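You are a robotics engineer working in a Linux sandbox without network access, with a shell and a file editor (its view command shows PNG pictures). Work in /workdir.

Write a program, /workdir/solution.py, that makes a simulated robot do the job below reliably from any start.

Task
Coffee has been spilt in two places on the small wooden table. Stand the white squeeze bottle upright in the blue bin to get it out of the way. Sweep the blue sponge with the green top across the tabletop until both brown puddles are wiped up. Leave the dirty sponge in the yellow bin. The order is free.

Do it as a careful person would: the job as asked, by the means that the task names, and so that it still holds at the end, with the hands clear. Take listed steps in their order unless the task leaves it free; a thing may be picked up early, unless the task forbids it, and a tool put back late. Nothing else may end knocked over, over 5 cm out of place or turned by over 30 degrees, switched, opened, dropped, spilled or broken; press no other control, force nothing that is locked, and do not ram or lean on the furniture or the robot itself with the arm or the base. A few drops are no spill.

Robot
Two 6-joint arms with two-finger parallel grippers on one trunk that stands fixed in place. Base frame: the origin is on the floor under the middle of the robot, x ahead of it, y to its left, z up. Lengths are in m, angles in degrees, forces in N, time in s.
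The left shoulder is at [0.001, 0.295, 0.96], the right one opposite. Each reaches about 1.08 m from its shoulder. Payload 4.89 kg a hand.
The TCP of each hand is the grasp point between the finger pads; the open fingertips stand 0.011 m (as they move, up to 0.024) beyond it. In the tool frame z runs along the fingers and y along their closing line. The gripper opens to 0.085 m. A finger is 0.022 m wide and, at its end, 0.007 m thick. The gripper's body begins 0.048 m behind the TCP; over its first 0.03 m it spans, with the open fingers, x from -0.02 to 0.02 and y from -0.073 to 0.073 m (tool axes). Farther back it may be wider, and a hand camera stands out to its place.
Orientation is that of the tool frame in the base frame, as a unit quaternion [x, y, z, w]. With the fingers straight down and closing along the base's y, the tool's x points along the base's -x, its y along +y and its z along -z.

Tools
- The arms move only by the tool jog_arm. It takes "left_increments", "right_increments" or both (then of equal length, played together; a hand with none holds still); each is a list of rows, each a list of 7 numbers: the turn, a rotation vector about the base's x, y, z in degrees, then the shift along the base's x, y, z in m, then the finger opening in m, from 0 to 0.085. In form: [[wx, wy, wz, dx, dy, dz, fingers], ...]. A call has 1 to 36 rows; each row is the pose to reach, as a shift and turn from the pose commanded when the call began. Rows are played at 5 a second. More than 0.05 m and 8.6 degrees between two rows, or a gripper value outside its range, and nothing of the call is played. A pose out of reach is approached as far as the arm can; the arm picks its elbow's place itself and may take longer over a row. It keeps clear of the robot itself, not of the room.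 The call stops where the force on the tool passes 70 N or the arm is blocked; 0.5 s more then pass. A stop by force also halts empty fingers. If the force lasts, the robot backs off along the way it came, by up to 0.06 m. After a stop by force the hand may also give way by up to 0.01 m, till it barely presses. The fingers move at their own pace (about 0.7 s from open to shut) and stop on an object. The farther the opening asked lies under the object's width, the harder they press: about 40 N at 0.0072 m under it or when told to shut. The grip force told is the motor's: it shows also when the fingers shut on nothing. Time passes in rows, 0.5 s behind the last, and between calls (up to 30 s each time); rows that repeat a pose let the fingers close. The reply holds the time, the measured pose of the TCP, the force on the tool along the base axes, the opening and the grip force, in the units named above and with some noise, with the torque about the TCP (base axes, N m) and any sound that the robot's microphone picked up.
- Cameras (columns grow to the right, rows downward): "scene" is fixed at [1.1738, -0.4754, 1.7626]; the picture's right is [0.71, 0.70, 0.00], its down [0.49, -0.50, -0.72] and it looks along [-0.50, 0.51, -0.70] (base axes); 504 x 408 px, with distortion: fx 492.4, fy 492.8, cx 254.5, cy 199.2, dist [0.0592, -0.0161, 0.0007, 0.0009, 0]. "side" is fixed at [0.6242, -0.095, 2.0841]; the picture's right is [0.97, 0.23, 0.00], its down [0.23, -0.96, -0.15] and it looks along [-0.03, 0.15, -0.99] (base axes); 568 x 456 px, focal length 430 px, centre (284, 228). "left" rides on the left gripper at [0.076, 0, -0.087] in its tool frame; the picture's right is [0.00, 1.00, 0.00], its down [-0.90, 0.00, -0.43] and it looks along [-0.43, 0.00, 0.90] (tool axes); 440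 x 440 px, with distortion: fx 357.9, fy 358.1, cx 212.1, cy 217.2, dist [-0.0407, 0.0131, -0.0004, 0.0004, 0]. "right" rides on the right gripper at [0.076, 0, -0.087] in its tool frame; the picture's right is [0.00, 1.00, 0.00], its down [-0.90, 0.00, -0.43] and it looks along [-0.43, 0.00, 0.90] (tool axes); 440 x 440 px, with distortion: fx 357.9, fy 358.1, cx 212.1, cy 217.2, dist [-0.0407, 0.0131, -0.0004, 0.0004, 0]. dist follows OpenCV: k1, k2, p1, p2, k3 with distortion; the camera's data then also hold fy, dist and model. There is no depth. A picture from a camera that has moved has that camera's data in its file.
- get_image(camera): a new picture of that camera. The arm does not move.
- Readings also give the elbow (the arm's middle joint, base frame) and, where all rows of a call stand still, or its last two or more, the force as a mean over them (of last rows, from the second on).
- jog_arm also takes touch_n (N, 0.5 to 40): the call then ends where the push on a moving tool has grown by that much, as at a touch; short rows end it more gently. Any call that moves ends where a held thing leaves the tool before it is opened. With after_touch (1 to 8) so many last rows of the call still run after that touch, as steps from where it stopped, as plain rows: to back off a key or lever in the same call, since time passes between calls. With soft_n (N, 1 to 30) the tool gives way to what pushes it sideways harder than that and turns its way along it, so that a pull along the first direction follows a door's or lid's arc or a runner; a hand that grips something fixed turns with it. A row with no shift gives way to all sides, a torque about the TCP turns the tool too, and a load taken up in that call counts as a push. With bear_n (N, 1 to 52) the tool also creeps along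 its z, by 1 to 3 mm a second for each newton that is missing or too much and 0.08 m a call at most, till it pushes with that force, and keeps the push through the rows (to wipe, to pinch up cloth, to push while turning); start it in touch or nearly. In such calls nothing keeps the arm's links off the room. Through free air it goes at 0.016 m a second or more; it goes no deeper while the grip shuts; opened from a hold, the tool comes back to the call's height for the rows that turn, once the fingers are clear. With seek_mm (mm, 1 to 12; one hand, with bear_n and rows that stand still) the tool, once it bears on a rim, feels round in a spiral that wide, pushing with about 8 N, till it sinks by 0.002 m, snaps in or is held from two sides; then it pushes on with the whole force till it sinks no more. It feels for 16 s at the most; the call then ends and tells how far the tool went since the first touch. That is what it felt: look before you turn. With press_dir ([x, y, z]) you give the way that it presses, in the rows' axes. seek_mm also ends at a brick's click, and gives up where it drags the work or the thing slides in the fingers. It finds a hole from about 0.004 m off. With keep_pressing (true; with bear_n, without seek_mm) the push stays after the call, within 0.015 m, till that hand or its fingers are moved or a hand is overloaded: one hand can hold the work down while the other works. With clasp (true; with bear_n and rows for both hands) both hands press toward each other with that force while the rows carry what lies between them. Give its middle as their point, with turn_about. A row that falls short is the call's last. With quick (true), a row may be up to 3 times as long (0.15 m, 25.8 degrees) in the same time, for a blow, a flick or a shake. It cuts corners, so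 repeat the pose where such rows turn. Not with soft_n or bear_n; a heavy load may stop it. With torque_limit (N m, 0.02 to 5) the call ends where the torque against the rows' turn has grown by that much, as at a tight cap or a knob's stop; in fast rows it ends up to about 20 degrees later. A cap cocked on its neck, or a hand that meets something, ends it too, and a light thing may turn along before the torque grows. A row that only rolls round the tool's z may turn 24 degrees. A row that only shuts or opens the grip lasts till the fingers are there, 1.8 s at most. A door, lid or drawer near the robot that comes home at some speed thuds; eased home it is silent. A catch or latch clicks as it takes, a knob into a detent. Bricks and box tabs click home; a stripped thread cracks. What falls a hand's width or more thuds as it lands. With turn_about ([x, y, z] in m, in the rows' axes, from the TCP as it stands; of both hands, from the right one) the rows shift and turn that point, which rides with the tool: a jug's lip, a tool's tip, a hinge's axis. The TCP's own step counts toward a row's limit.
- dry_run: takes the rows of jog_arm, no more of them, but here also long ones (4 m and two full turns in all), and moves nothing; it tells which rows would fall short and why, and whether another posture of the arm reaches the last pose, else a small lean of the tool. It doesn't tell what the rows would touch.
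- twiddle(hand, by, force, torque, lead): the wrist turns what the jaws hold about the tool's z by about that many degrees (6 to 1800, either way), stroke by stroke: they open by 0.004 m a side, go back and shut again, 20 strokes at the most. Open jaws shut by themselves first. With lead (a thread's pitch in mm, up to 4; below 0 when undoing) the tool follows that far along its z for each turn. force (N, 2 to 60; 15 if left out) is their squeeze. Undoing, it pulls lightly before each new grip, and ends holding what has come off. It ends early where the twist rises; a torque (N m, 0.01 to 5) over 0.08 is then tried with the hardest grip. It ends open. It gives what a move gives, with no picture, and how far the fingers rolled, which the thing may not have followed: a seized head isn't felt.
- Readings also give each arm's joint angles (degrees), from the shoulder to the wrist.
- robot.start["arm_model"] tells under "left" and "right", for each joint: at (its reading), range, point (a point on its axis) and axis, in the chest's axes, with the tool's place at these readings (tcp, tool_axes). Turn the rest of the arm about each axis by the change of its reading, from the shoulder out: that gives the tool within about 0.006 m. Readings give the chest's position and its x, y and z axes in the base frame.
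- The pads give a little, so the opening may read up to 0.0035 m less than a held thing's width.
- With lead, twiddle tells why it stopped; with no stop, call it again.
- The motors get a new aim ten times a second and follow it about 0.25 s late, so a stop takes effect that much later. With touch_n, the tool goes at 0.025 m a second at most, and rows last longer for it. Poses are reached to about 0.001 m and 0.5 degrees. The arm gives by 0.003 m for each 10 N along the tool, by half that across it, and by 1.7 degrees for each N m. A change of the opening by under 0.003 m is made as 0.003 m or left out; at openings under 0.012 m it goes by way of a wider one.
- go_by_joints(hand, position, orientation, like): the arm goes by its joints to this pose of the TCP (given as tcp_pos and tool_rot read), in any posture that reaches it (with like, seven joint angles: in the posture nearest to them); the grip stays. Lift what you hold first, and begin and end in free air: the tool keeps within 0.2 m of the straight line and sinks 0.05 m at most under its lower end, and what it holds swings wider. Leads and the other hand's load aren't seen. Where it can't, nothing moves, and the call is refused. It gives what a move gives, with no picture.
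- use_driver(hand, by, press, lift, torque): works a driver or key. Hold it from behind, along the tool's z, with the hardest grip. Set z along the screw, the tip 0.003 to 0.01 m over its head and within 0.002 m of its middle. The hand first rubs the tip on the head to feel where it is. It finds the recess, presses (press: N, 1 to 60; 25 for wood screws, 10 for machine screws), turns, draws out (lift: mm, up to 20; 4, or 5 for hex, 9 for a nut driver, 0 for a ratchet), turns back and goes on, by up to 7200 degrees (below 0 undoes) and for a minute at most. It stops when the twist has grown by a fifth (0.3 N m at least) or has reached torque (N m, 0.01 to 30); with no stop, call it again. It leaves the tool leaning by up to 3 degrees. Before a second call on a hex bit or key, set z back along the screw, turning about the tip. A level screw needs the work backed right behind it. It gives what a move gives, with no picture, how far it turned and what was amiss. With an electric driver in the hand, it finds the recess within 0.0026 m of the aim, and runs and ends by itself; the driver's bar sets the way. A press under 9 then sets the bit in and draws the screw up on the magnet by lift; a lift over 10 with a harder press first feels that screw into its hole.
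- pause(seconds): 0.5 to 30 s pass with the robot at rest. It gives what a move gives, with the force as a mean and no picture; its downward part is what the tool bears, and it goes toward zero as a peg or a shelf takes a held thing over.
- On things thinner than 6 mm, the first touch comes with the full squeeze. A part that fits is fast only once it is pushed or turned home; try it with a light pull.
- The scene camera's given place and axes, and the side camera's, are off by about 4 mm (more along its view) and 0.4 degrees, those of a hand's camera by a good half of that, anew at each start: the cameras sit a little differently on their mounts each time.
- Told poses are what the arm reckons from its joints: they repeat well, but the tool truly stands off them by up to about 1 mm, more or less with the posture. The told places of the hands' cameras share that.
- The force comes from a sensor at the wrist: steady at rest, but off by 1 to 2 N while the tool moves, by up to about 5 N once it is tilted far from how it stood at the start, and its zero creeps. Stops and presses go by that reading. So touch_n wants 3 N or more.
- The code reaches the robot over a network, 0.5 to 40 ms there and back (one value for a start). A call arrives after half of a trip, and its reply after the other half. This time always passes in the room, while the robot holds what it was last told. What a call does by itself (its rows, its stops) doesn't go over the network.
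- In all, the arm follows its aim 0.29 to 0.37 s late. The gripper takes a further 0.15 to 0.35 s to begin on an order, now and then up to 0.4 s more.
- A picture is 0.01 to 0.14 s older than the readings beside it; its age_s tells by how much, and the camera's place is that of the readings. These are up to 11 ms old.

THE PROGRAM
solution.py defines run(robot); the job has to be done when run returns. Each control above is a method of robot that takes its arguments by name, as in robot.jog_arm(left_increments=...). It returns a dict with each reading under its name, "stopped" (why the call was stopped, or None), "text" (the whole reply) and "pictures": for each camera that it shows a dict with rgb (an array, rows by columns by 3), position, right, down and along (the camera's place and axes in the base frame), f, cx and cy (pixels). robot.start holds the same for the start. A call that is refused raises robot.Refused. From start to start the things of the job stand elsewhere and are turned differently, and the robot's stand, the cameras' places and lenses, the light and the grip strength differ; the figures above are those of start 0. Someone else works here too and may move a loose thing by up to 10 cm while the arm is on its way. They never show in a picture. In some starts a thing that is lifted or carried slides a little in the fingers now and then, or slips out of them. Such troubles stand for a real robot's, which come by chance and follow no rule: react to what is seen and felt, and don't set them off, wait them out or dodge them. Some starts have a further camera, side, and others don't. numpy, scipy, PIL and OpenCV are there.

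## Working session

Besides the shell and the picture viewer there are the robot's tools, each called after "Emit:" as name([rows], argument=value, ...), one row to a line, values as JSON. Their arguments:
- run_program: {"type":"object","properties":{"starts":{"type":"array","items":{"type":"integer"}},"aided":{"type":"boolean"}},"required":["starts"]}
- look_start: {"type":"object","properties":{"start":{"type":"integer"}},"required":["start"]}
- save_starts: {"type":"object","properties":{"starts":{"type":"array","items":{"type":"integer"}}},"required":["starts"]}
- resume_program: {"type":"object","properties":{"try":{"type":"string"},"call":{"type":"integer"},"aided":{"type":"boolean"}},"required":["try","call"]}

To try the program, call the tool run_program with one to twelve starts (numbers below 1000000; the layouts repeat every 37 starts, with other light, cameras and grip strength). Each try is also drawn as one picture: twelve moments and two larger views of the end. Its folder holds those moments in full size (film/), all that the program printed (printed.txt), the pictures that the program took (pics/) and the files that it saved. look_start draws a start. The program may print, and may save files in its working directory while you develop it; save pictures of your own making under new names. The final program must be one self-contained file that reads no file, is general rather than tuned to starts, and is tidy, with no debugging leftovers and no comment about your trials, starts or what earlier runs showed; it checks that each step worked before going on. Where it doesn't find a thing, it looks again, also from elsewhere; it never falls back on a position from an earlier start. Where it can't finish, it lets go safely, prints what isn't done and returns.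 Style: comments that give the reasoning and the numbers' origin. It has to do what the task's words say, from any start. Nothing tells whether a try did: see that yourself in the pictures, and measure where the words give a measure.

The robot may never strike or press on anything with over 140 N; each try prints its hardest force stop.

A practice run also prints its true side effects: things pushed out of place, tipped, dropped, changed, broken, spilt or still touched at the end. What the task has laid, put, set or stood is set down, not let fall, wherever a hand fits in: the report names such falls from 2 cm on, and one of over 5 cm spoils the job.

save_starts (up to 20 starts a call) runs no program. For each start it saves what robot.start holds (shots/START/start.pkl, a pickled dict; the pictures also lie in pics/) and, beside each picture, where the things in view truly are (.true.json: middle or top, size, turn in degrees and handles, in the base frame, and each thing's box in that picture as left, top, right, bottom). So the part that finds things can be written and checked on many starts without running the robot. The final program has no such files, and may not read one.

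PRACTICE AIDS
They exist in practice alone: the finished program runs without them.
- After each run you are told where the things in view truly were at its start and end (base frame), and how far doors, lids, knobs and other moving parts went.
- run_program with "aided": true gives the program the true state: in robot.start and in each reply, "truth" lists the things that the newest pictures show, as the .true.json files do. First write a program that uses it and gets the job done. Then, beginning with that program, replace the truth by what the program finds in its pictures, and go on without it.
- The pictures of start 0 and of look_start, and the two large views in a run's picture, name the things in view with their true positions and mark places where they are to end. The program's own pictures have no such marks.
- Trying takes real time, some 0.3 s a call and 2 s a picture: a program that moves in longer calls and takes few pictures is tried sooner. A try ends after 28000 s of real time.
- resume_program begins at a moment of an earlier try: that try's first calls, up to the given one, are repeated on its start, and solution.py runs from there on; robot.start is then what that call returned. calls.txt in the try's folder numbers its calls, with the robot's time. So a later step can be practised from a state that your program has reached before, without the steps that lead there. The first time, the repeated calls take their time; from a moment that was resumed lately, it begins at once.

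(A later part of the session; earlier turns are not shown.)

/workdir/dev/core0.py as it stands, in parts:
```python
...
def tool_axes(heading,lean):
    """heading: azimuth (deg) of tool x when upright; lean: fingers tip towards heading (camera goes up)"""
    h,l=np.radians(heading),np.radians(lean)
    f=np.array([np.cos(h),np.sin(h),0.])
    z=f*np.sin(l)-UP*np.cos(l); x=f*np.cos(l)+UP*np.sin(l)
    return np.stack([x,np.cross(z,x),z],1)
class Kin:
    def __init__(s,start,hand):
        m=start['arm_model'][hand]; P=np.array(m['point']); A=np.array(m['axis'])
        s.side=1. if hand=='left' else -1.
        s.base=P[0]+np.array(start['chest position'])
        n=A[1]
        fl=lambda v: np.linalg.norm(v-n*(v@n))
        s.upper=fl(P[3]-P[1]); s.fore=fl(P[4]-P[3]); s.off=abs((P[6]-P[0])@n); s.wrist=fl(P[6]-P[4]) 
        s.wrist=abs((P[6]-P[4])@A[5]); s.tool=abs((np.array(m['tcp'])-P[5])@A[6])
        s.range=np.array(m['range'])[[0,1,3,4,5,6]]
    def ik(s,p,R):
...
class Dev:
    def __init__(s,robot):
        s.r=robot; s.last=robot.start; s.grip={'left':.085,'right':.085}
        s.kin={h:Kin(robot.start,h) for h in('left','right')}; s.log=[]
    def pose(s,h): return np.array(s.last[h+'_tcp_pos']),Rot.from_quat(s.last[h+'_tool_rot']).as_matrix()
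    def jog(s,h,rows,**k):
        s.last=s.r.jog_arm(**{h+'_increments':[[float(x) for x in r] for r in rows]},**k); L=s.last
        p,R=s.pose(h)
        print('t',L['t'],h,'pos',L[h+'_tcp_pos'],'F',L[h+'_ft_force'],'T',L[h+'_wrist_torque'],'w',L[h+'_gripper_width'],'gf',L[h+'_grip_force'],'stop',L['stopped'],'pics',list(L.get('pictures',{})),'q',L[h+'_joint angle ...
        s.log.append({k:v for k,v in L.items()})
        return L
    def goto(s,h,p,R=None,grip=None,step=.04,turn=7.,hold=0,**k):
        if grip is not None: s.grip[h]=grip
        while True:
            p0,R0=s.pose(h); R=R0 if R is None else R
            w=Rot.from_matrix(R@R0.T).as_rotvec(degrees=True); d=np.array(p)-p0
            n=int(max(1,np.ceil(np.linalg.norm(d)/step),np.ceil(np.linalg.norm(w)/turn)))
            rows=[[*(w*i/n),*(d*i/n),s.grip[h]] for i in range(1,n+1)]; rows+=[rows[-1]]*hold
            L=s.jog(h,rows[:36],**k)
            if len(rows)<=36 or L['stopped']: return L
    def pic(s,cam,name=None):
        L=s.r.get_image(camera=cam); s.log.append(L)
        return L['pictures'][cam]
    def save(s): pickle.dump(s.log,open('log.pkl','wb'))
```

View /workdir/dev/v.png

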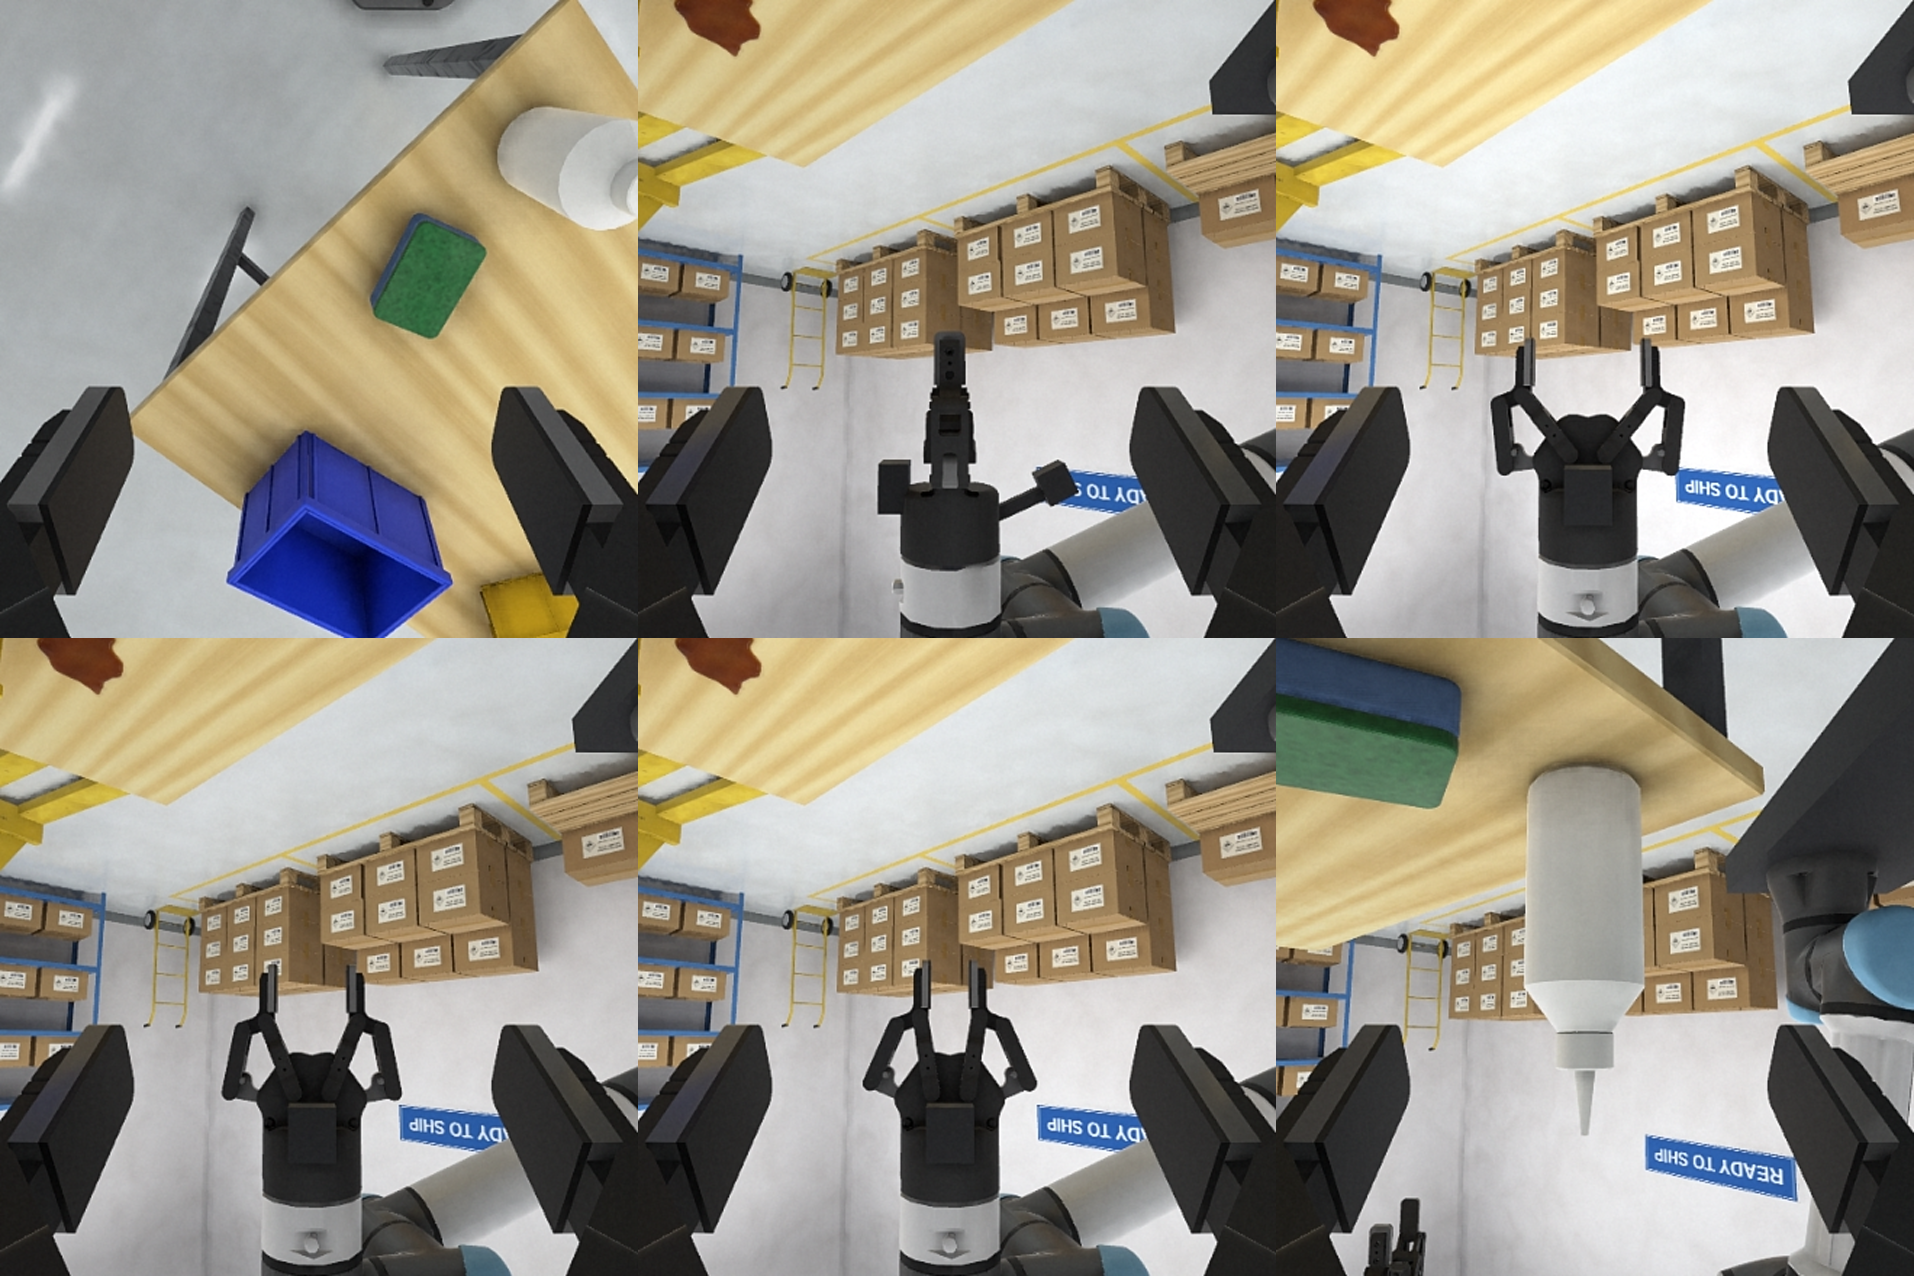

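```bash
cd /workdir; cat > dev/vis0.py <<'E'
import numpy as np, cv2, json, pickle
def project(c,P):
    d=np.asarray(P)-np.asarray(c['position']); Z=d@np.asarray(c['along']); x=d@np.asarray(c['right'])/Z; y=d@np.asarray(c['down'])/Z
    k1,k2,p1,p2,k3=c.get('dist',[0]*5); r=x*x+y*y; g=1+k1*r+k2*r*r+k3*r**3
    return np.stack([c['f']*(x*g+2*p1*x*y+p2*(r+2*x*x))+c['cx'],c.get('fy',c['f'])*(y*g+p1*(r+2*y*y)+2*p2*x*y)+c['cy']],-1)
def load(f):
    c=json.load(open(f+'.json')); c['rgb']=cv2.imread(f+'.png')[:,:,::-1].copy(); return c
def rect(c,o,a,b,ra,rb,res=0.0004,grid=0.01,gam=1.):
    A=np.arange(ra[0],ra[1],res); B=np.arange(rb[1],rb[0],-res)
    P=np.array(o)+A[None,:,None]*np.array(a)+B[:,None,None]*np.array(b)
    uv=project(c,P).astype(np.float32)
    im=cv2.remap(c['rgb'][:,:,::-1].copy(),uv[...,0],uv[...,1],cv2.INTER_CUBIC)
    im=(255*(im/255.)**gam).astype(np.uint8)
    ov=im.copy()
    if grid:
      for k in range(int(np.ceil(ra[0]/grid)),int(ra[1]/grid)+1):
        x=int((k*grid-ra[0])/res); cv2.line(ov,(x,0),(x,len(B)),(0,0,255) if k%5==0 else (0,200,0),1)
        if k%2==0: cv2.putText(im,str(round(k*grid*1000)),(x-10,12),0,.4,(255,0,0),1); cv2.putText(ov,str(round(k*grid*1000)),(x-10,12),0,.4,(255,0,0),1)
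      for k in range(int(np.ceil(rb[0]/grid)),int(rb[1]/grid)+1):
        y=int((rb[1]-k*grid)/res); cv2.line(ov,(0,y),(len(A),y),(0,0,255) if k%5==0 else (0,200,0),1)
        if k%2==0: cv2.putText(im,str(round(k*grid*1000)),(0,y+4),0,.4,(255,0,0),1); cv2.putText(ov,str(round(k*grid*1000)),(0,y+4),0,.4,(255,0,0),1)
    return cv2.addWeighted(im,.65,ov,.35,0)
def tile(ims,n,f):
    h=max(i.shape[0] for i in ims); w=max(i.shape[1] for i in ims)
    ims=[cv2.copyMakeBorder(i,0,h-i.shape[0],0,w-i.shape[1],0) for i in ims]
    while len(ims)%n: ims.append(ims[0]*0)
    cv2.imwrite(f,np.vstack([np.hstack(ims[k:k+n]) for k in range(0,len(ims),n)]))
E
python3 - <<'E'
import sys; sys.path.insert(0,'dev')
from vis0 import *
D='runs/003_start0/pics/'
ims=[rect(load(D+n+'_right'),[0.62,0.15,1.25],[1,0,0],[0,0,1],(-.12,.12),(-.04,.24),gam=.5) for n in('004','006','008','011')]
ims.append(rect(load(D+'017_right'),[0.41,-0.023,0.9],[1,0,0],[0,0,1],(-.08,.08),(-.02,.22),res=.00035))
tile(ims,3,'dev/v.png')
E
```

```text
(no output)
```

View /workdir/dev/v.png

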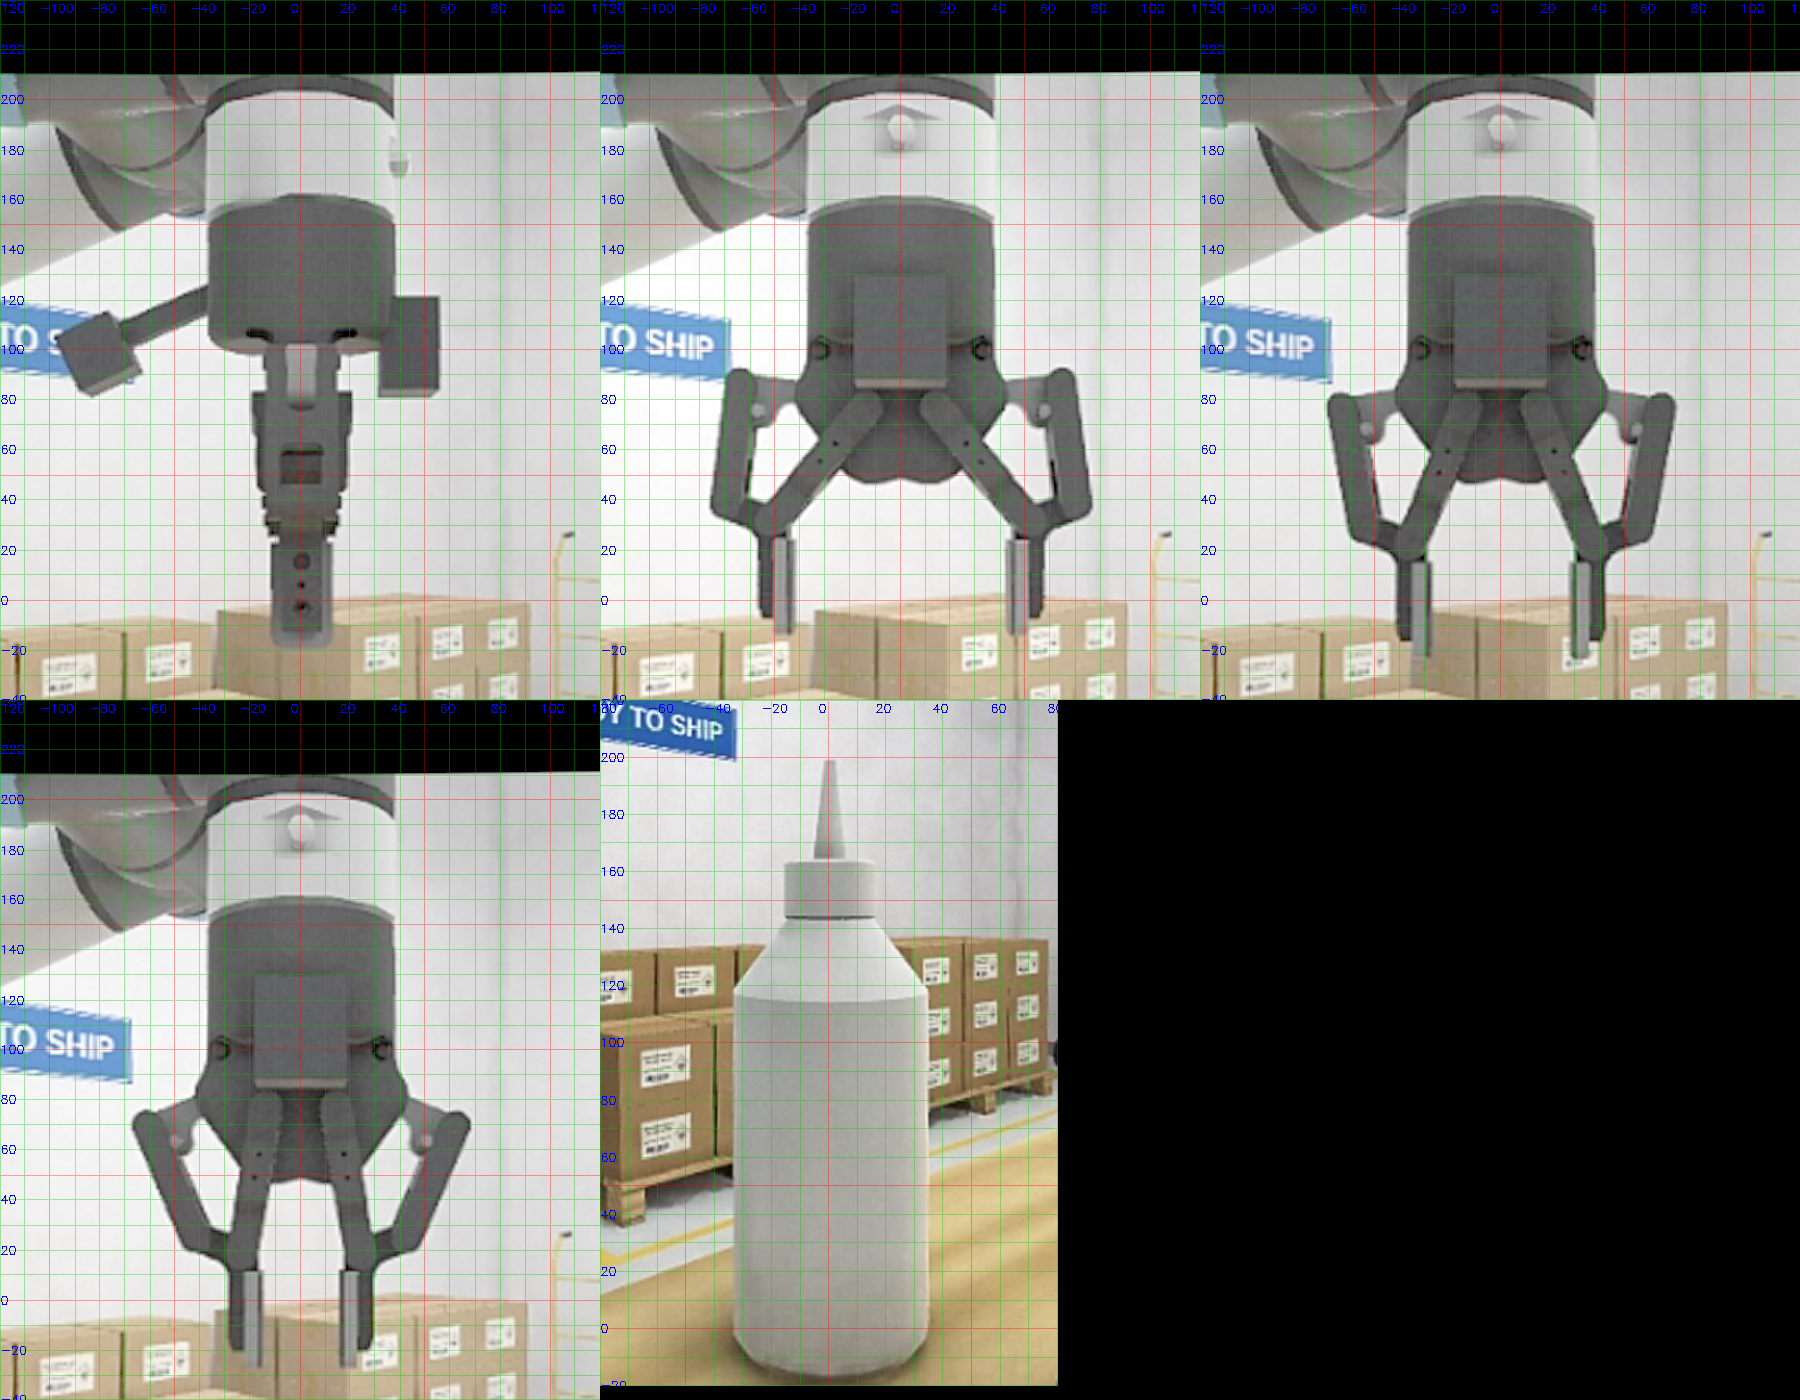

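```bash
cd /workdir; python3 - <<'E'
import sys; sys.path.insert(0,'dev')
from vis0 import *
from core0 import *
s=pickle.load(open('shots/0/start.pkl','rb'))
ims=[rect(s['pictures'][c],[0,0,0.9],[1,0,0],[0,1,0],(0.6,1.0),(-.05,.35),res=.0008,grid=0.025) for c in('side','scene','left')]
tile(ims,3,'dev/v.png')
k=Kin(s,'left')
for hd in (-23,-30,-40,-60): print(hd,k.ik(np.array([0.517,-0.108,0.932]),tool_axes(hd,25)))
for hd in (-20,0,20,-45): print(hd,k.ik(np.array([0.72,0.08,0.932]),tool_axes(hd,25)),k.ik(np.array([0.85,0.22,0.932]),tool_axes(hd,25)))
for hd in (-20,0,20,-45,-70): print(hd,k.ik(np.array([0.997,0.101,1.04]),tool_axes(hd,25)),k.ik(np.array([0.997,0.101,0.94]),tool_axes(hd,25)))
k=Kin(s,'right')
print(k.ik(np.array([0.41,-0.023,1.06]),tool_axes(180+45,-50)),k.ik(np.array([0.793,-0.181,1.19]),tool_axes(180+20,-50)))
E
```

```text
-23 (array([  40.63877762,   25.88031955,  100.33888153,  150.17882576,
         97.35748106, -163.92444583]), np.float64(0.293075294253321))
-30 (array([  39.46020489,   25.40812848,  101.30078156,  151.40972642,
         93.98312186, -171.41226227]), np.float64(0.2983452020018601))
-40 (array([ 37.71674766,  24.89600088, 102.18956649, 152.06814196,
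        89.03526566, 177.93047501]), np.float64(0.3032467030559025))
-60 (array([ 34.32583641,  24.50905572, 102.15807796, 149.46270095,
        79.44959188, 156.45853113]), np.float64(0.3030725247172349))
-20 (array([ 16.34140458,  29.83824804,  94.21191461, 149.00542114,
        88.45467394, 176.68338188]), np.float64(0.26038168699608033)) (array([  2.54476418,  38.17949165,  79.70978846, 141.87044935,
        82.71708553, 164.09353631]), np.float64(0.18945269499833928))
0 (array([  19.52625506,   30.98356646,   91.96989083,  146.67844537,
         98.12049799, -162.18218567]), np.float64(0.24880785076646295)) (array([   5.42849927,   38.7201347 ,   78.99868476,  142.62031551,
         92.29136285, -175.07748171]), np.float64(0.18622291941985913))
20 (array([  22.20824621,   32.9179235 ,   87.42894021,  139.40166209,
        106.49468768, -140.57885729]), np.float64(0.22603276709976527)) (array([   8.16604954,   40.30257634,   75.52491439,  138.17451766,
        101.50701154, -154.11424235]), np.float64(0.170795194987042))
-45 (array([ 12.50801413,  29.68865705,  93.47740392, 144.63651618,
        76.87814718, 150.00630578]), np.float64(0.25656646457793664)) (array([ -0.50930003,  39.09914561,  76.52445135, 133.72023142,
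        72.45343837, 137.30645107]), np.float64(0.1751743726422471))
-20 (array([  9.97652356,  71.86210719,   0.        ,  96.5262298 ,
        85.78166051, 170.89914016]), np.float64(-0.010625744004260196)) (array([  9.97652356,  68.16211325,  21.90407211, 114.73030797,
        85.78166051, 170.89914016]), np.float64(0.014855514144743953))
0 (array([  12.28817365,   71.97266935,    0.        ,   96.46783347,
         95.16046024, -168.8327662 ]), np.float64(-0.01639776256358827)) (array([  12.28817365,   70.58804548,   16.97673924,  112.05994883,
         95.16046024, -168.8327662 ]), np.float64(0.008934647928052097))
20 (array([  14.38132643,   71.96440382,    0.        ,   93.01325406,
        103.80697691, -148.19578474]), np.float64(-0.03393702390642728)) (array([  14.38132643,   78.5791652 ,    0.        ,   99.62801544,
        103.80697691, -148.19578474]), np.float64(-0.00847118304244121))
-45 (array([  7.34886996,  71.58900481,   0.        ,  91.85298359,
        75.03925567, 145.03720444]), np.float64(-0.021227988543247256)) (array([  7.34886996,  72.33478284,  12.43016965, 105.02893126,
        75.03925567, 145.03720444]), np.float64(0.0047939492122357485))
-70 (array([  5.58442022,  71.19999466,   0.        ,  82.5854129 ,
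        67.59317311, 117.84665462]), np.float64(-0.050701979650237816)) (array([  5.58442022,  77.66455932,   0.        ,  89.04997755,
        67.59317311, 117.84665462]), np.float64(-0.02382149792545185))
(array([ 27.62337276,  -7.89084048, 135.72733001, 176.51373016,
        76.77472504, -11.37324674]), np.float64(0.5076145129014038)) (array([  4.21082389,  17.02284562,  87.17274843, 153.1071421 ,
        77.96908028, -10.30158696]), np.float64(0.22477272484867028))
```

View /workdir/dev/v.png

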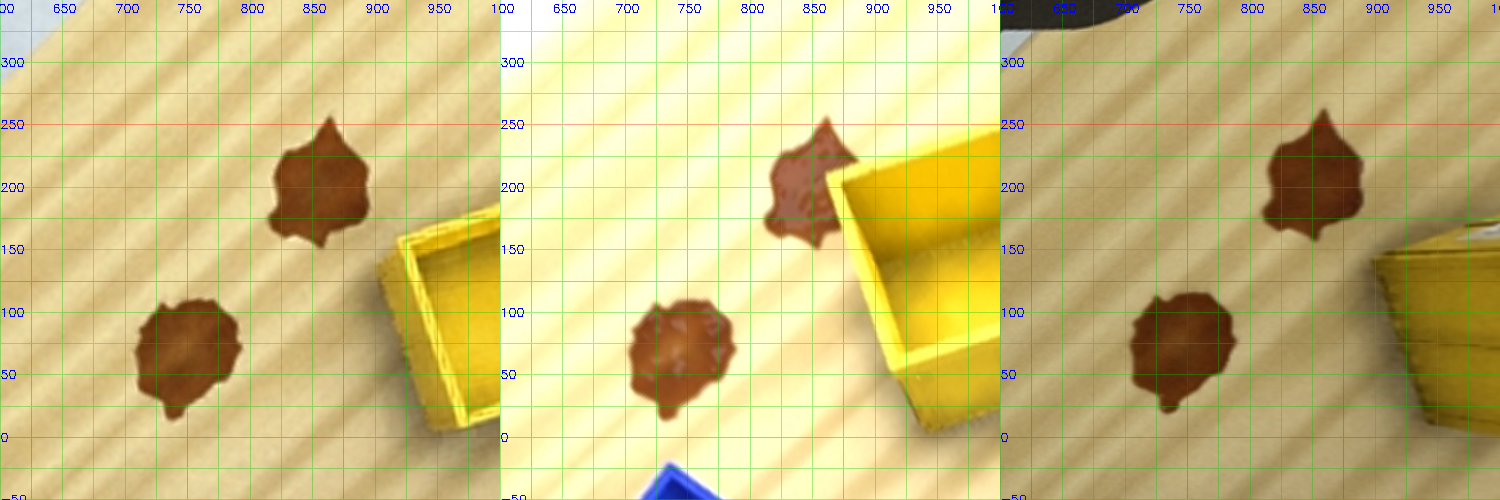

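```bash
cd /workdir; cat > dev/e2.py <<'E'
def run(robot):
    d=Dev(robot)
    def tr(n):
        d.pic('scene'); T=d.log[-1]['truth']
        print('TRUTH',[t for t in T if n in t['name']])
    d.goto('left',[0.55,0.4,1.25],tool_axes(90,0))
    R=tool_axes(225,-55); z=R[:,2]
    b=np.array([0.41,-0.023,1.061])
    d.goto('right',b-0.1*z+[0,0,.05],R)
    d.goto('right',b-0.1*z,R,grip=.06)
    d.pic('right')
    d.goto('right',b,R,step=.01,hold=1)
    d.pic('right')
    d.goto('right',b,R,grip=0.02,hold=5)
    print(robot.pause(seconds=0.5)['right_ft_force'])
    d.goto('right',b+[0,0,.02],R,step=.01,hold=3)
    d.pic('right'); tr('bottle')
    d.goto('right',b+[0,0,.14],R,hold=3)
    R2=tool_axes(200,-55)
    d.goto('right',[0.793,-0.181,1.2],R2,hold=3); tr('bottle')
    d.goto('right',[0.793,-0.181,1.08],R2,step=.02,hold=3)
    L=d.goto('right',[0.793,-0.181,1.05],R2,step=.003,touch_n=4); print(L['text'].split('\n')[:3]); tr('bottle')
    d.pic('right')
    p,_=d.pose('right')
    d.goto('right',p,R2,grip=.06,hold=4)
    d.goto('right',p-.1*R2[:,2],R2,step=.02); tr('bottle')
    d.pic('right')
    d.goto('right',[0.45,-0.5,1.25],tool_axes(180,0))
    # sponge
    R=tool_axes(-23,25); z=R[:,2]; s=np.array([0.517,-0.108,0.932])
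    d.goto('left',s+[0,0,.2],R)
    d.pic('left')
    d.goto('left',s-0.08*z,R); d.pic('left')
    d.goto('left',s,R,step=.01,hold=2)
    for g in (0.06,0.056,0.052,0.048,0.044): d.goto('left',s,R,grip=g,hold=4)
    d.pic('left')
    d.goto('left',s+[0,0,.05],R,hold=3); tr('sponge'); d.pic('left')
    R=tool_axes(10,25)
    d.goto('left',[0.68,0.06,0.95],R,hold=3)
    L=d.goto('left',[0.68,0.06,0.92],R,step=.003,touch_n=4); print(L['text'].split('\n')[:3])
    tr('sponge')
    p,_=d.pose('left')
    d.goto('left',p,R,hold=3)
    d.goto('left',[0.78,0.075,p[2]],R,step=.01,hold=3); tr('sponge')
    d.goto('left',[0.7,0.3,1.1],R); d.pic('side'); d.pic('left')
    d.save()
E
cat dev/core0.py dev/e2.py > solution.py
```

```text
(no output)
```

Emit:
run_program(starts=[0], aided=true)

```text
start 0: the program ran to its end; ended at 61 s after 46 calls; force stops 0; side effects: far bottle tipped; bench sponge is still touched; far bottle was dropped, not set down; squeeze bottle was let fall 11 cm into its place; picture: runs/004_start0/film.png
truly, at the start (base frame, m): squeeze bottle middle [0.41, -0.023, 1.0], turned 88.0 degrees; parts bin middle [0.793, -0.181, 0.955], turned 54.0 degrees; sponge middle [0.517, -0.108, 0.916]; reject cell bin middle [0.997, 0.101, 0.945], turned -161.0 degrees
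truly, at the end (base frame, m): squeeze bottle middle [0.53, 0.095, 0.934], turned 134.0 degrees; parts bin middle [0.793, -0.181, 0.955], turned 54.0 degrees; sponge middle [0.702, 0.3, 1.077]; reject cell bin middle [0.997, 0.101, 0.945], turned -161.0 degrees
150.5   97.2 -164. ]
t 46.0 left pos [0.5172, -0.1081, 0.9323] F [-1.4, 0.0, 5.6] T [0.04, -0.02, 0.02] w 0.0486 gf 6.2 stop None pics [] q [40.6, 25.9, 0.0, 100.1, 149.6, 97.2, -164.1] ik [  40.6   25.9  100.1  149.6   97.1 -164.1]
t 47.6 left pos [0.5167, -0.1082, 0.9326] F [-1.0, 0.4, 6.4] T [0.0, 0.01, -0.01] w 0.0448 gf 7.1 stop None pics [] q [40.6, 25.8, 0.0, 100.2, 149.8, 97.2, -164.1] ik [  40.6   25.8  100.2  149.7   97.2 -164. ]
t 49.3 left pos [0.5175, -0.1077, 0.98] F [-0.2, -0.3, -0.6] T [0.0, -0.08, 0.01] w 0.0441 gf 5.5 stop None pics [] q [40.8, 22.4, 0.0, 97.6, 144.2, 97.9, -163.6] ik [  40.8   22.4   97.5  144.1   97.9 -163.6]
TRUTH [{'name': 'sponge', 'centre': [0.52, -0.109, 0.958], 'corners': [[0.547, -0.155, 0.946], [0.572, -0.097, 0.947], [0.493, -0.063, 0.945], [0.468, -0.12, 0.944]], 'top_z': 0.976}]
t 51.7 left pos [0.6803, 0.0598, 0.9499] F [0.1, -0.9, 0.2] T [0.07, 0.01, 0.05] w 0.0441 gf 5.0 stop None pics [] q [23.9, 27.9, 0.0, 93.3, 142.4, 103.5, -148.7] ik [  23.9   27.9   93.3  142.6  103.5 -148.8]
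t 53.7 left pos [0.6803, 0.0598, 0.9366] F [0.9, -0.1, 2.4] T [-0.01, 0.1, 0.01] w 0.0445 gf 5.5 stop stopped in row 7 (left hand): the force on the tool changed by as much as was asked; the commanded pose now lies on the row's line, as far along as the tool got pics [] q [23.9, 28.8, 0.0, 94.1, 144.2, 103.5, -148.7] ik [  23.9   28.8   94.1  144.3  103.5 -148.8]
['t: 53.7', 'left_tcp_pos: [0.6803, 0.0598, 0.9366]', 'left_tool_rot: [0.973, 0.084, 0.217, -0.017]']
TRUTH [{'name': 'sponge', 'centre': [0.682, 0.06, 0.917], 'corners': [[0.73, 0.037, 0.904], [0.72, 0.098, 0.905], [0.634, 0.083, 0.904], [0.644, 0.022, 0.904]], 'top_z': 0.933}]
t 55.1 left pos [0.6801, 0.0596, 0.937] F [1.3, -0.1, 3.3] T [-0.05, 0.17, 0.0] w 0.0445 gf 6.4 stop None pics [] q [24.1, 29.0, 0.0, 93.6, 143.3, 103.9, -148.2] ik [  24.1   28.9   93.6  143.3  103.9 -148.3]
t 58.6 left pos [0.7792, 0.0756, 0.9367] F [-0.5, -0.2, 2.1] T [0.02, 0.05, 0.02] w 0.0445 gf 5.9 stop None pics [] q [19.5, 37.9, 0.0, 78.8, 138.8, 101.8, -152.9] ik [  19.5   37.9   78.8  138.8  101.9 -152.9]
TRUTH [{'name': 'sponge', 'centre': [0.781, 0.076, 0.917], 'corners': [[0.829, 0.053, 0.904], [0.818, 0.114, 0.904], [0.732, 0.1, 0.905], [0.742, 0.038, 0.904]], 'top_z': 0.933}]
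t 60.8 left pos [0.7003, 0.2995, 1.0989] F [0.0, -0.7, 0.5] T [0.06, 0.02, 0.04] w 0.0441 gf 4.8 stop None pics [] q [0.3, 9.6, 0.0, 95.5, 129.7, 94.1, -170.7] ik [   0.3    9.6   95.5  129.7   94.1 -170.7]
```

```bash
cd /workdir; cut -c1-230 runs/004_start0/printed.txt | sed 's/stop None pics \[\] q.*//' | head -32; cat > dev/sheet.py <<'E'
import sys,glob; sys.path.insert(0,'/workdir/dev')
from vis0 import *
fs=[f for p in sys.argv[2:] for f in sorted(glob.glob(p))]
ims=[]
for f in fs:
    im=cv2.imread(f); im=cv2.resize(im,(440,int(440*im.shape[0]/im.shape[1])),interpolation=cv2.INTER_AREA); cv2.putText(im,f.split('/')[-1][:-4],(5,20),0,.6,(0,0,255),2); ims.append(im)
tile(ims,int(sys.argv[1]),'/workdir/dev/v.png')
E
python3 dev/sheet.py 4 'runs/004_start0/pics/0[0-9][1-9]_*.png' 'runs/004_start0/pics/0[1-9]0_*.png'
```

```text
t 3.3 left pos [0.5496, 0.4003, 1.2504] F [0.2, 0.5, 0.6] T [-0.08, 0.0, 0.0] w 0.0851 gf 0.2 
t 5.9 right pos [0.352, -0.0807, 1.1684] F [1.9, -1.6, -0.5] T [0.19, 0.13, 0.23] w 0.0851 gf 0.0 
t 7.0 right pos [0.3522, -0.0806, 1.1185] F [1.9, -1.6, -0.3] T [0.16, 0.15, 0.23] w 0.0604 gf 0.0 
t 9.8 right pos [0.409, -0.0235, 1.0655] F [-0.5, -3.7, 11.0] T [0.28, 0.01, 0.22] w 0.0608 gf 2.1 
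t 11.7 right pos [0.4108, -0.0238, 1.0673] F [0.2, -5.2, 23.7] T [0.31, 0.01, 0.17] w 0.0308 gf 40.1 
[1.1, -4.7, 23.4]
t 14.3 right pos [0.4105, -0.0223, 1.0695] F [1.8, -1.4, -2.7] T [0.2, 0.11, 0.2] w 0.0308 gf 39.7 
TRUTH [{'name': 'squeeze bottle', 'centre': [0.414, -0.017, 1.002], 'size': [0.068, 0.068, 0.2], 'yaw': 90.0, 'tilt': 2, 'foot_top_z': [0.901, 1.103]}]
t 15.9 right pos [0.4099, -0.0227, 1.2014] F [1.5, -1.7, -1.2] T [0.26, 0.04, 0.2] w 0.0198 gf 0.1 stop stopped in row 5 (right hand): the held thing left the tool; the commanded pose is now the measured one pics [] q [27.2, -18.3
t 19.4 right pos [0.7928, -0.1813, 1.1995] F [0.6, -2.0, -1.3] T [0.18, -0.07, 0.15] w 0.0198 gf 0.1 
TRUTH [{'name': 'squeeze bottle', 'centre': [0.53, 0.095, 0.934], 'size': [0.068, 0.068, 0.2], 'yaw': 134.0, 'tilt': 90, 'foot_top_z': [0.886, 0.982]}]
t 21.8 right pos [0.7932, -0.1808, 1.0806] F [1.1, -2.3, -1.1] T [0.19, -0.02, 0.24] w 0.0198 gf 0.0 
t 24.7 right pos [0.793, -0.1809, 1.0501] F [1.0, -2.8, -0.7] T [0.21, 0.03, 0.28] w 0.0198 gf 0.1 
['t: 24.7', 'left_tcp_pos: [0.5496, 0.4002, 1.2502]', 'left_tool_rot: [0.706, 0.708, -0.002, 0.002]']
TRUTH [{'name': 'squeeze bottle', 'centre': [0.53, 0.095, 0.934], 'size': [0.068, 0.068, 0.2], 'yaw': 134.0, 'tilt': 90, 'foot_top_z': [0.886, 0.982]}]
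t 26.3 right pos [0.7931, -0.1809, 1.05] F [0.8, -2.8, -1.0] T [0.23, -0.03, 0.28] w 0.0597 gf 0.2 
t 28.2 right pos [0.7159, -0.2091, 1.1073] F [1.2, -2.5, -1.8] T [0.23, -0.08, 0.24] w 0.0597 gf 0.2 
TRUTH [{'name': 'squeeze bottle', 'centre': [0.53, 0.095, 0.934], 'size': [0.068, 0.068, 0.2], 'yaw': 134.0, 'tilt': 90, 'foot_top_z': [0.886, 0.982]}]
t 31.1 right pos [0.4491, -0.4991, 1.2503] F [0.0, 0.3, -0.3] T [-0.05, -0.01, -0.01] w 0.0597 gf 0.1 
t 35.1 left pos [0.5167, -0.1087, 1.1321] F [0.2, -0.9, 0.8] T [0.11, 0.05, 0.04] w 0.0851 gf 0.1 
t 36.5 left pos [0.4857, -0.0941, 1.0044] F [0.5, -0.1, 0.8] T [0.02, 0.09, 0.0] w 0.0851 gf 0.1 
t 39.4 left pos [0.5175, -0.1083, 0.932] F [-0.1, 0.3, 0.7] T [-0.06, 0.01, -0.01] w 0.0851 gf 0.1 
t 41.0 left pos [0.5168, -0.1077, 0.9321] F [-0.6, 0.0, 1.7] T [-0.01, -0.05, 0.0] w 0.0608 gf 2.2 
t 42.7 left pos [0.5168, -0.1081, 0.9324] F [-0.7, 0.4, 3.4] T [-0.04, 0.01, 0.0] w 0.0559 gf 4.3 
t 44.3 left pos [0.5166, -0.108, 0.9326] F [-0.4, 0.7, 4.5] T [-0.04, 0.04, -0.02] w 0.0521 gf 5.3 
t 46.0 left pos [0.5172, -0.1081, 0.9323] F [-1.4, 0.0, 5.6] T [0.04, -0.02, 0.02] w 0.0486 gf 6.2 
t 47.6 left pos [0.5167, -0.1082, 0.9326] F [-1.0, 0.4, 6.4] T [0.0, 0.01, -0.01] w 0.0448 gf 7.1 
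t 49.3 left pos [0.5175, -0.1077, 0.98] F [-0.2, -0.3, -0.6] T [0.0, -0.08, 0.01] w 0.0441 gf 5.5 
TRUTH [{'name': 'sponge', 'centre': [0.52, -0.109, 0.958], 'corners': [[0.547, -0.155, 0.946], [0.572, -0.097, 0.947], [0.493, -0.063, 0.945], [0.468, -0.12, 0.944]], 'top_z': 0.976}]
t 51.7 left pos [0.6803, 0.0598, 0.9499] F [0.1, -0.9, 0.2] T [0.07, 0.01, 0.05] w 0.0441 gf 5.0 
t 53.7 left pos [0.6803, 0.0598, 0.9366] F [0.9, -0.1, 2.4] T [-0.01, 0.1, 0.01] w 0.0445 gf 5.5 stop stopped in row 7 (left hand): the force on the tool changed by as much as was asked; the commanded pose now lies on the row's li
['t: 53.7', 'left_tcp_pos: [0.6803, 0.0598, 0.9366]', 'left_tool_rot: [0.973, 0.084, 0.217, -0.017]']
```

View /workdir/dev/v.png

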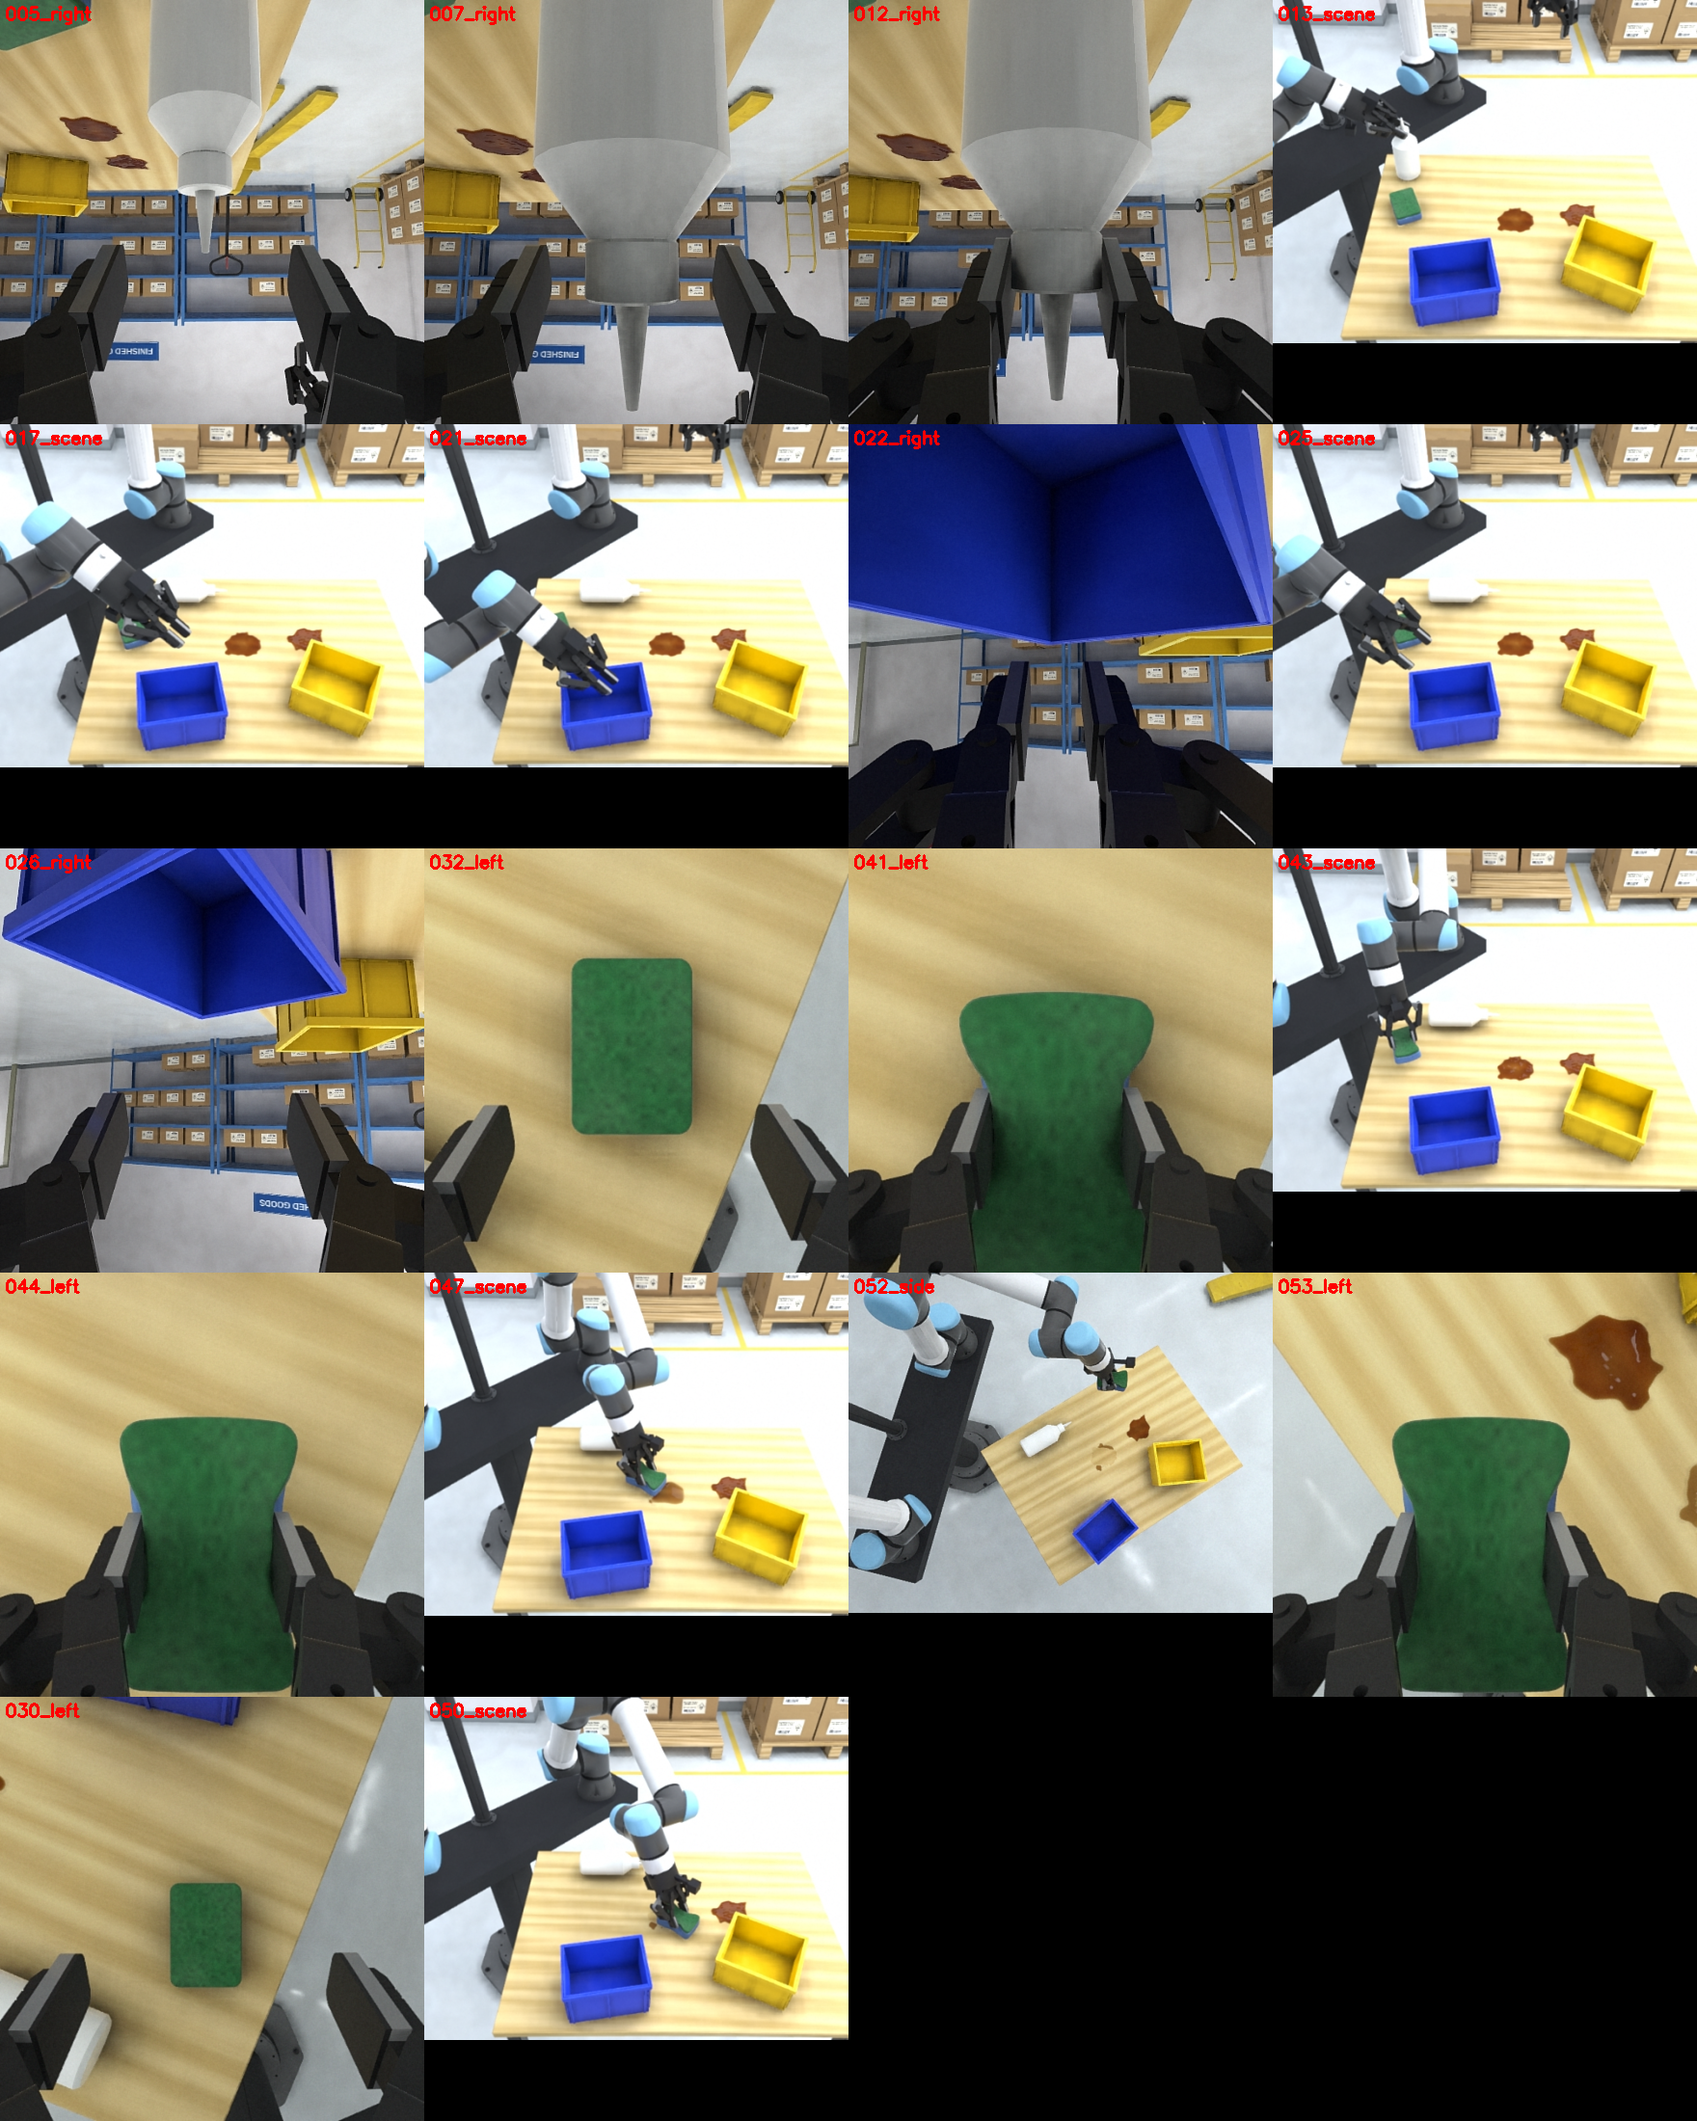

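```bash
cd /workdir; python3 - <<'E'
import sys; sys.path.insert(0,'dev')
from vis0 import *
D='runs/004_start0/pics/'
ims=[rect(load(D+n),[0,0,0.9],[1,0,0],[0,1,0],(0.62,.92),(-.03,.27),res=.0006,grid=0) for n in('052_side','047_scene')]
tile(ims,3,'dev/v.png')
E
python3 - <<'E'
s=open('/workdir/dev/core0.py').read()
s=s.replace("s.log=[]\n","s.log=[]; s.cmd={h:s.pose(h) for h in s.kin}\n",1)
s=s.replace("        p,R=s.pose(h)\n        print(","        p,R=s.pose(h); c=s.cmd[h]; r=np.array(rows[-1])\n        s.cmd[h]=(p,R) if L['stopped'] else (c[0]+r[3:6],Rot.from_rotvec(r[:3],degrees=True).as_matrix()@c[1])\n        print(")
s=s.replace(",'pics',list(L.get('pictures',{})),'q',L[h+'_joint angles'],'ik',s.kin[h].ik(p,R)[0].round(1))",")")
s=s.replace("p0,R0=s.pose(h); R=R0","p0,R0=s.cmd[h]; R=R0")
open('/workdir/dev/core0.py','w').write(s)
E
cat > dev/e3.py <<'E'
def run(robot):
    d=Dev(robot)
    def tr(n):
        d.pic('scene'); T=d.log[-1]['truth']
        print('TRUTH',[t for t in T if n in t['name']])
    T={t['name']:t for t in robot.start['truth']}
    d.goto('left',[0.55,0.4,1.25],tool_axes(180,0))
    R=tool_axes(215,-70); z=R[:,2]
    b=np.array(T['squeeze bottle']['centre']); b[2]=1.064
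    d.goto('right',b-0.1*z+[0,0,.05],R)
    d.goto('right',b-0.1*z,R,grip=.085)
    d.goto('right',b,R,step=.01,hold=3)
    d.pic('right')
    d.goto('right',b,R,grip=0.02,hold=7)
    d.goto('right',b+[0,0,.02],R,step=.01,hold=3)
    d.pic('right'); tr('bottle')
    d.goto('right',b+[0,0,.14],R,hold=3,step=.02);tr('bottle')
    R2=tool_axes(200,-70)
    c=np.array(T['parts bin']['centre'])
    d.goto('right',[c[0],c[1],1.2],R2,hold=3); tr('bottle')
    d.goto('right',[c[0],c[1],1.12],R2,step=.02,hold=3)
    L=d.goto('right',[c[0],c[1],1.06],R2,step=.003,touch_n=4); tr('bottle')
    d.pic('right')
    p,_=d.pose('right')
    d.goto('right',p,R2,grip=.085,hold=4)
    d.goto('right',p-.1*R2[:,2],R2,step=.02); tr('bottle')
    d.pic('right')
    d.save()
E
cat dev/core0.py dev/e3.py > solution.py
```

```text
(no output)
```

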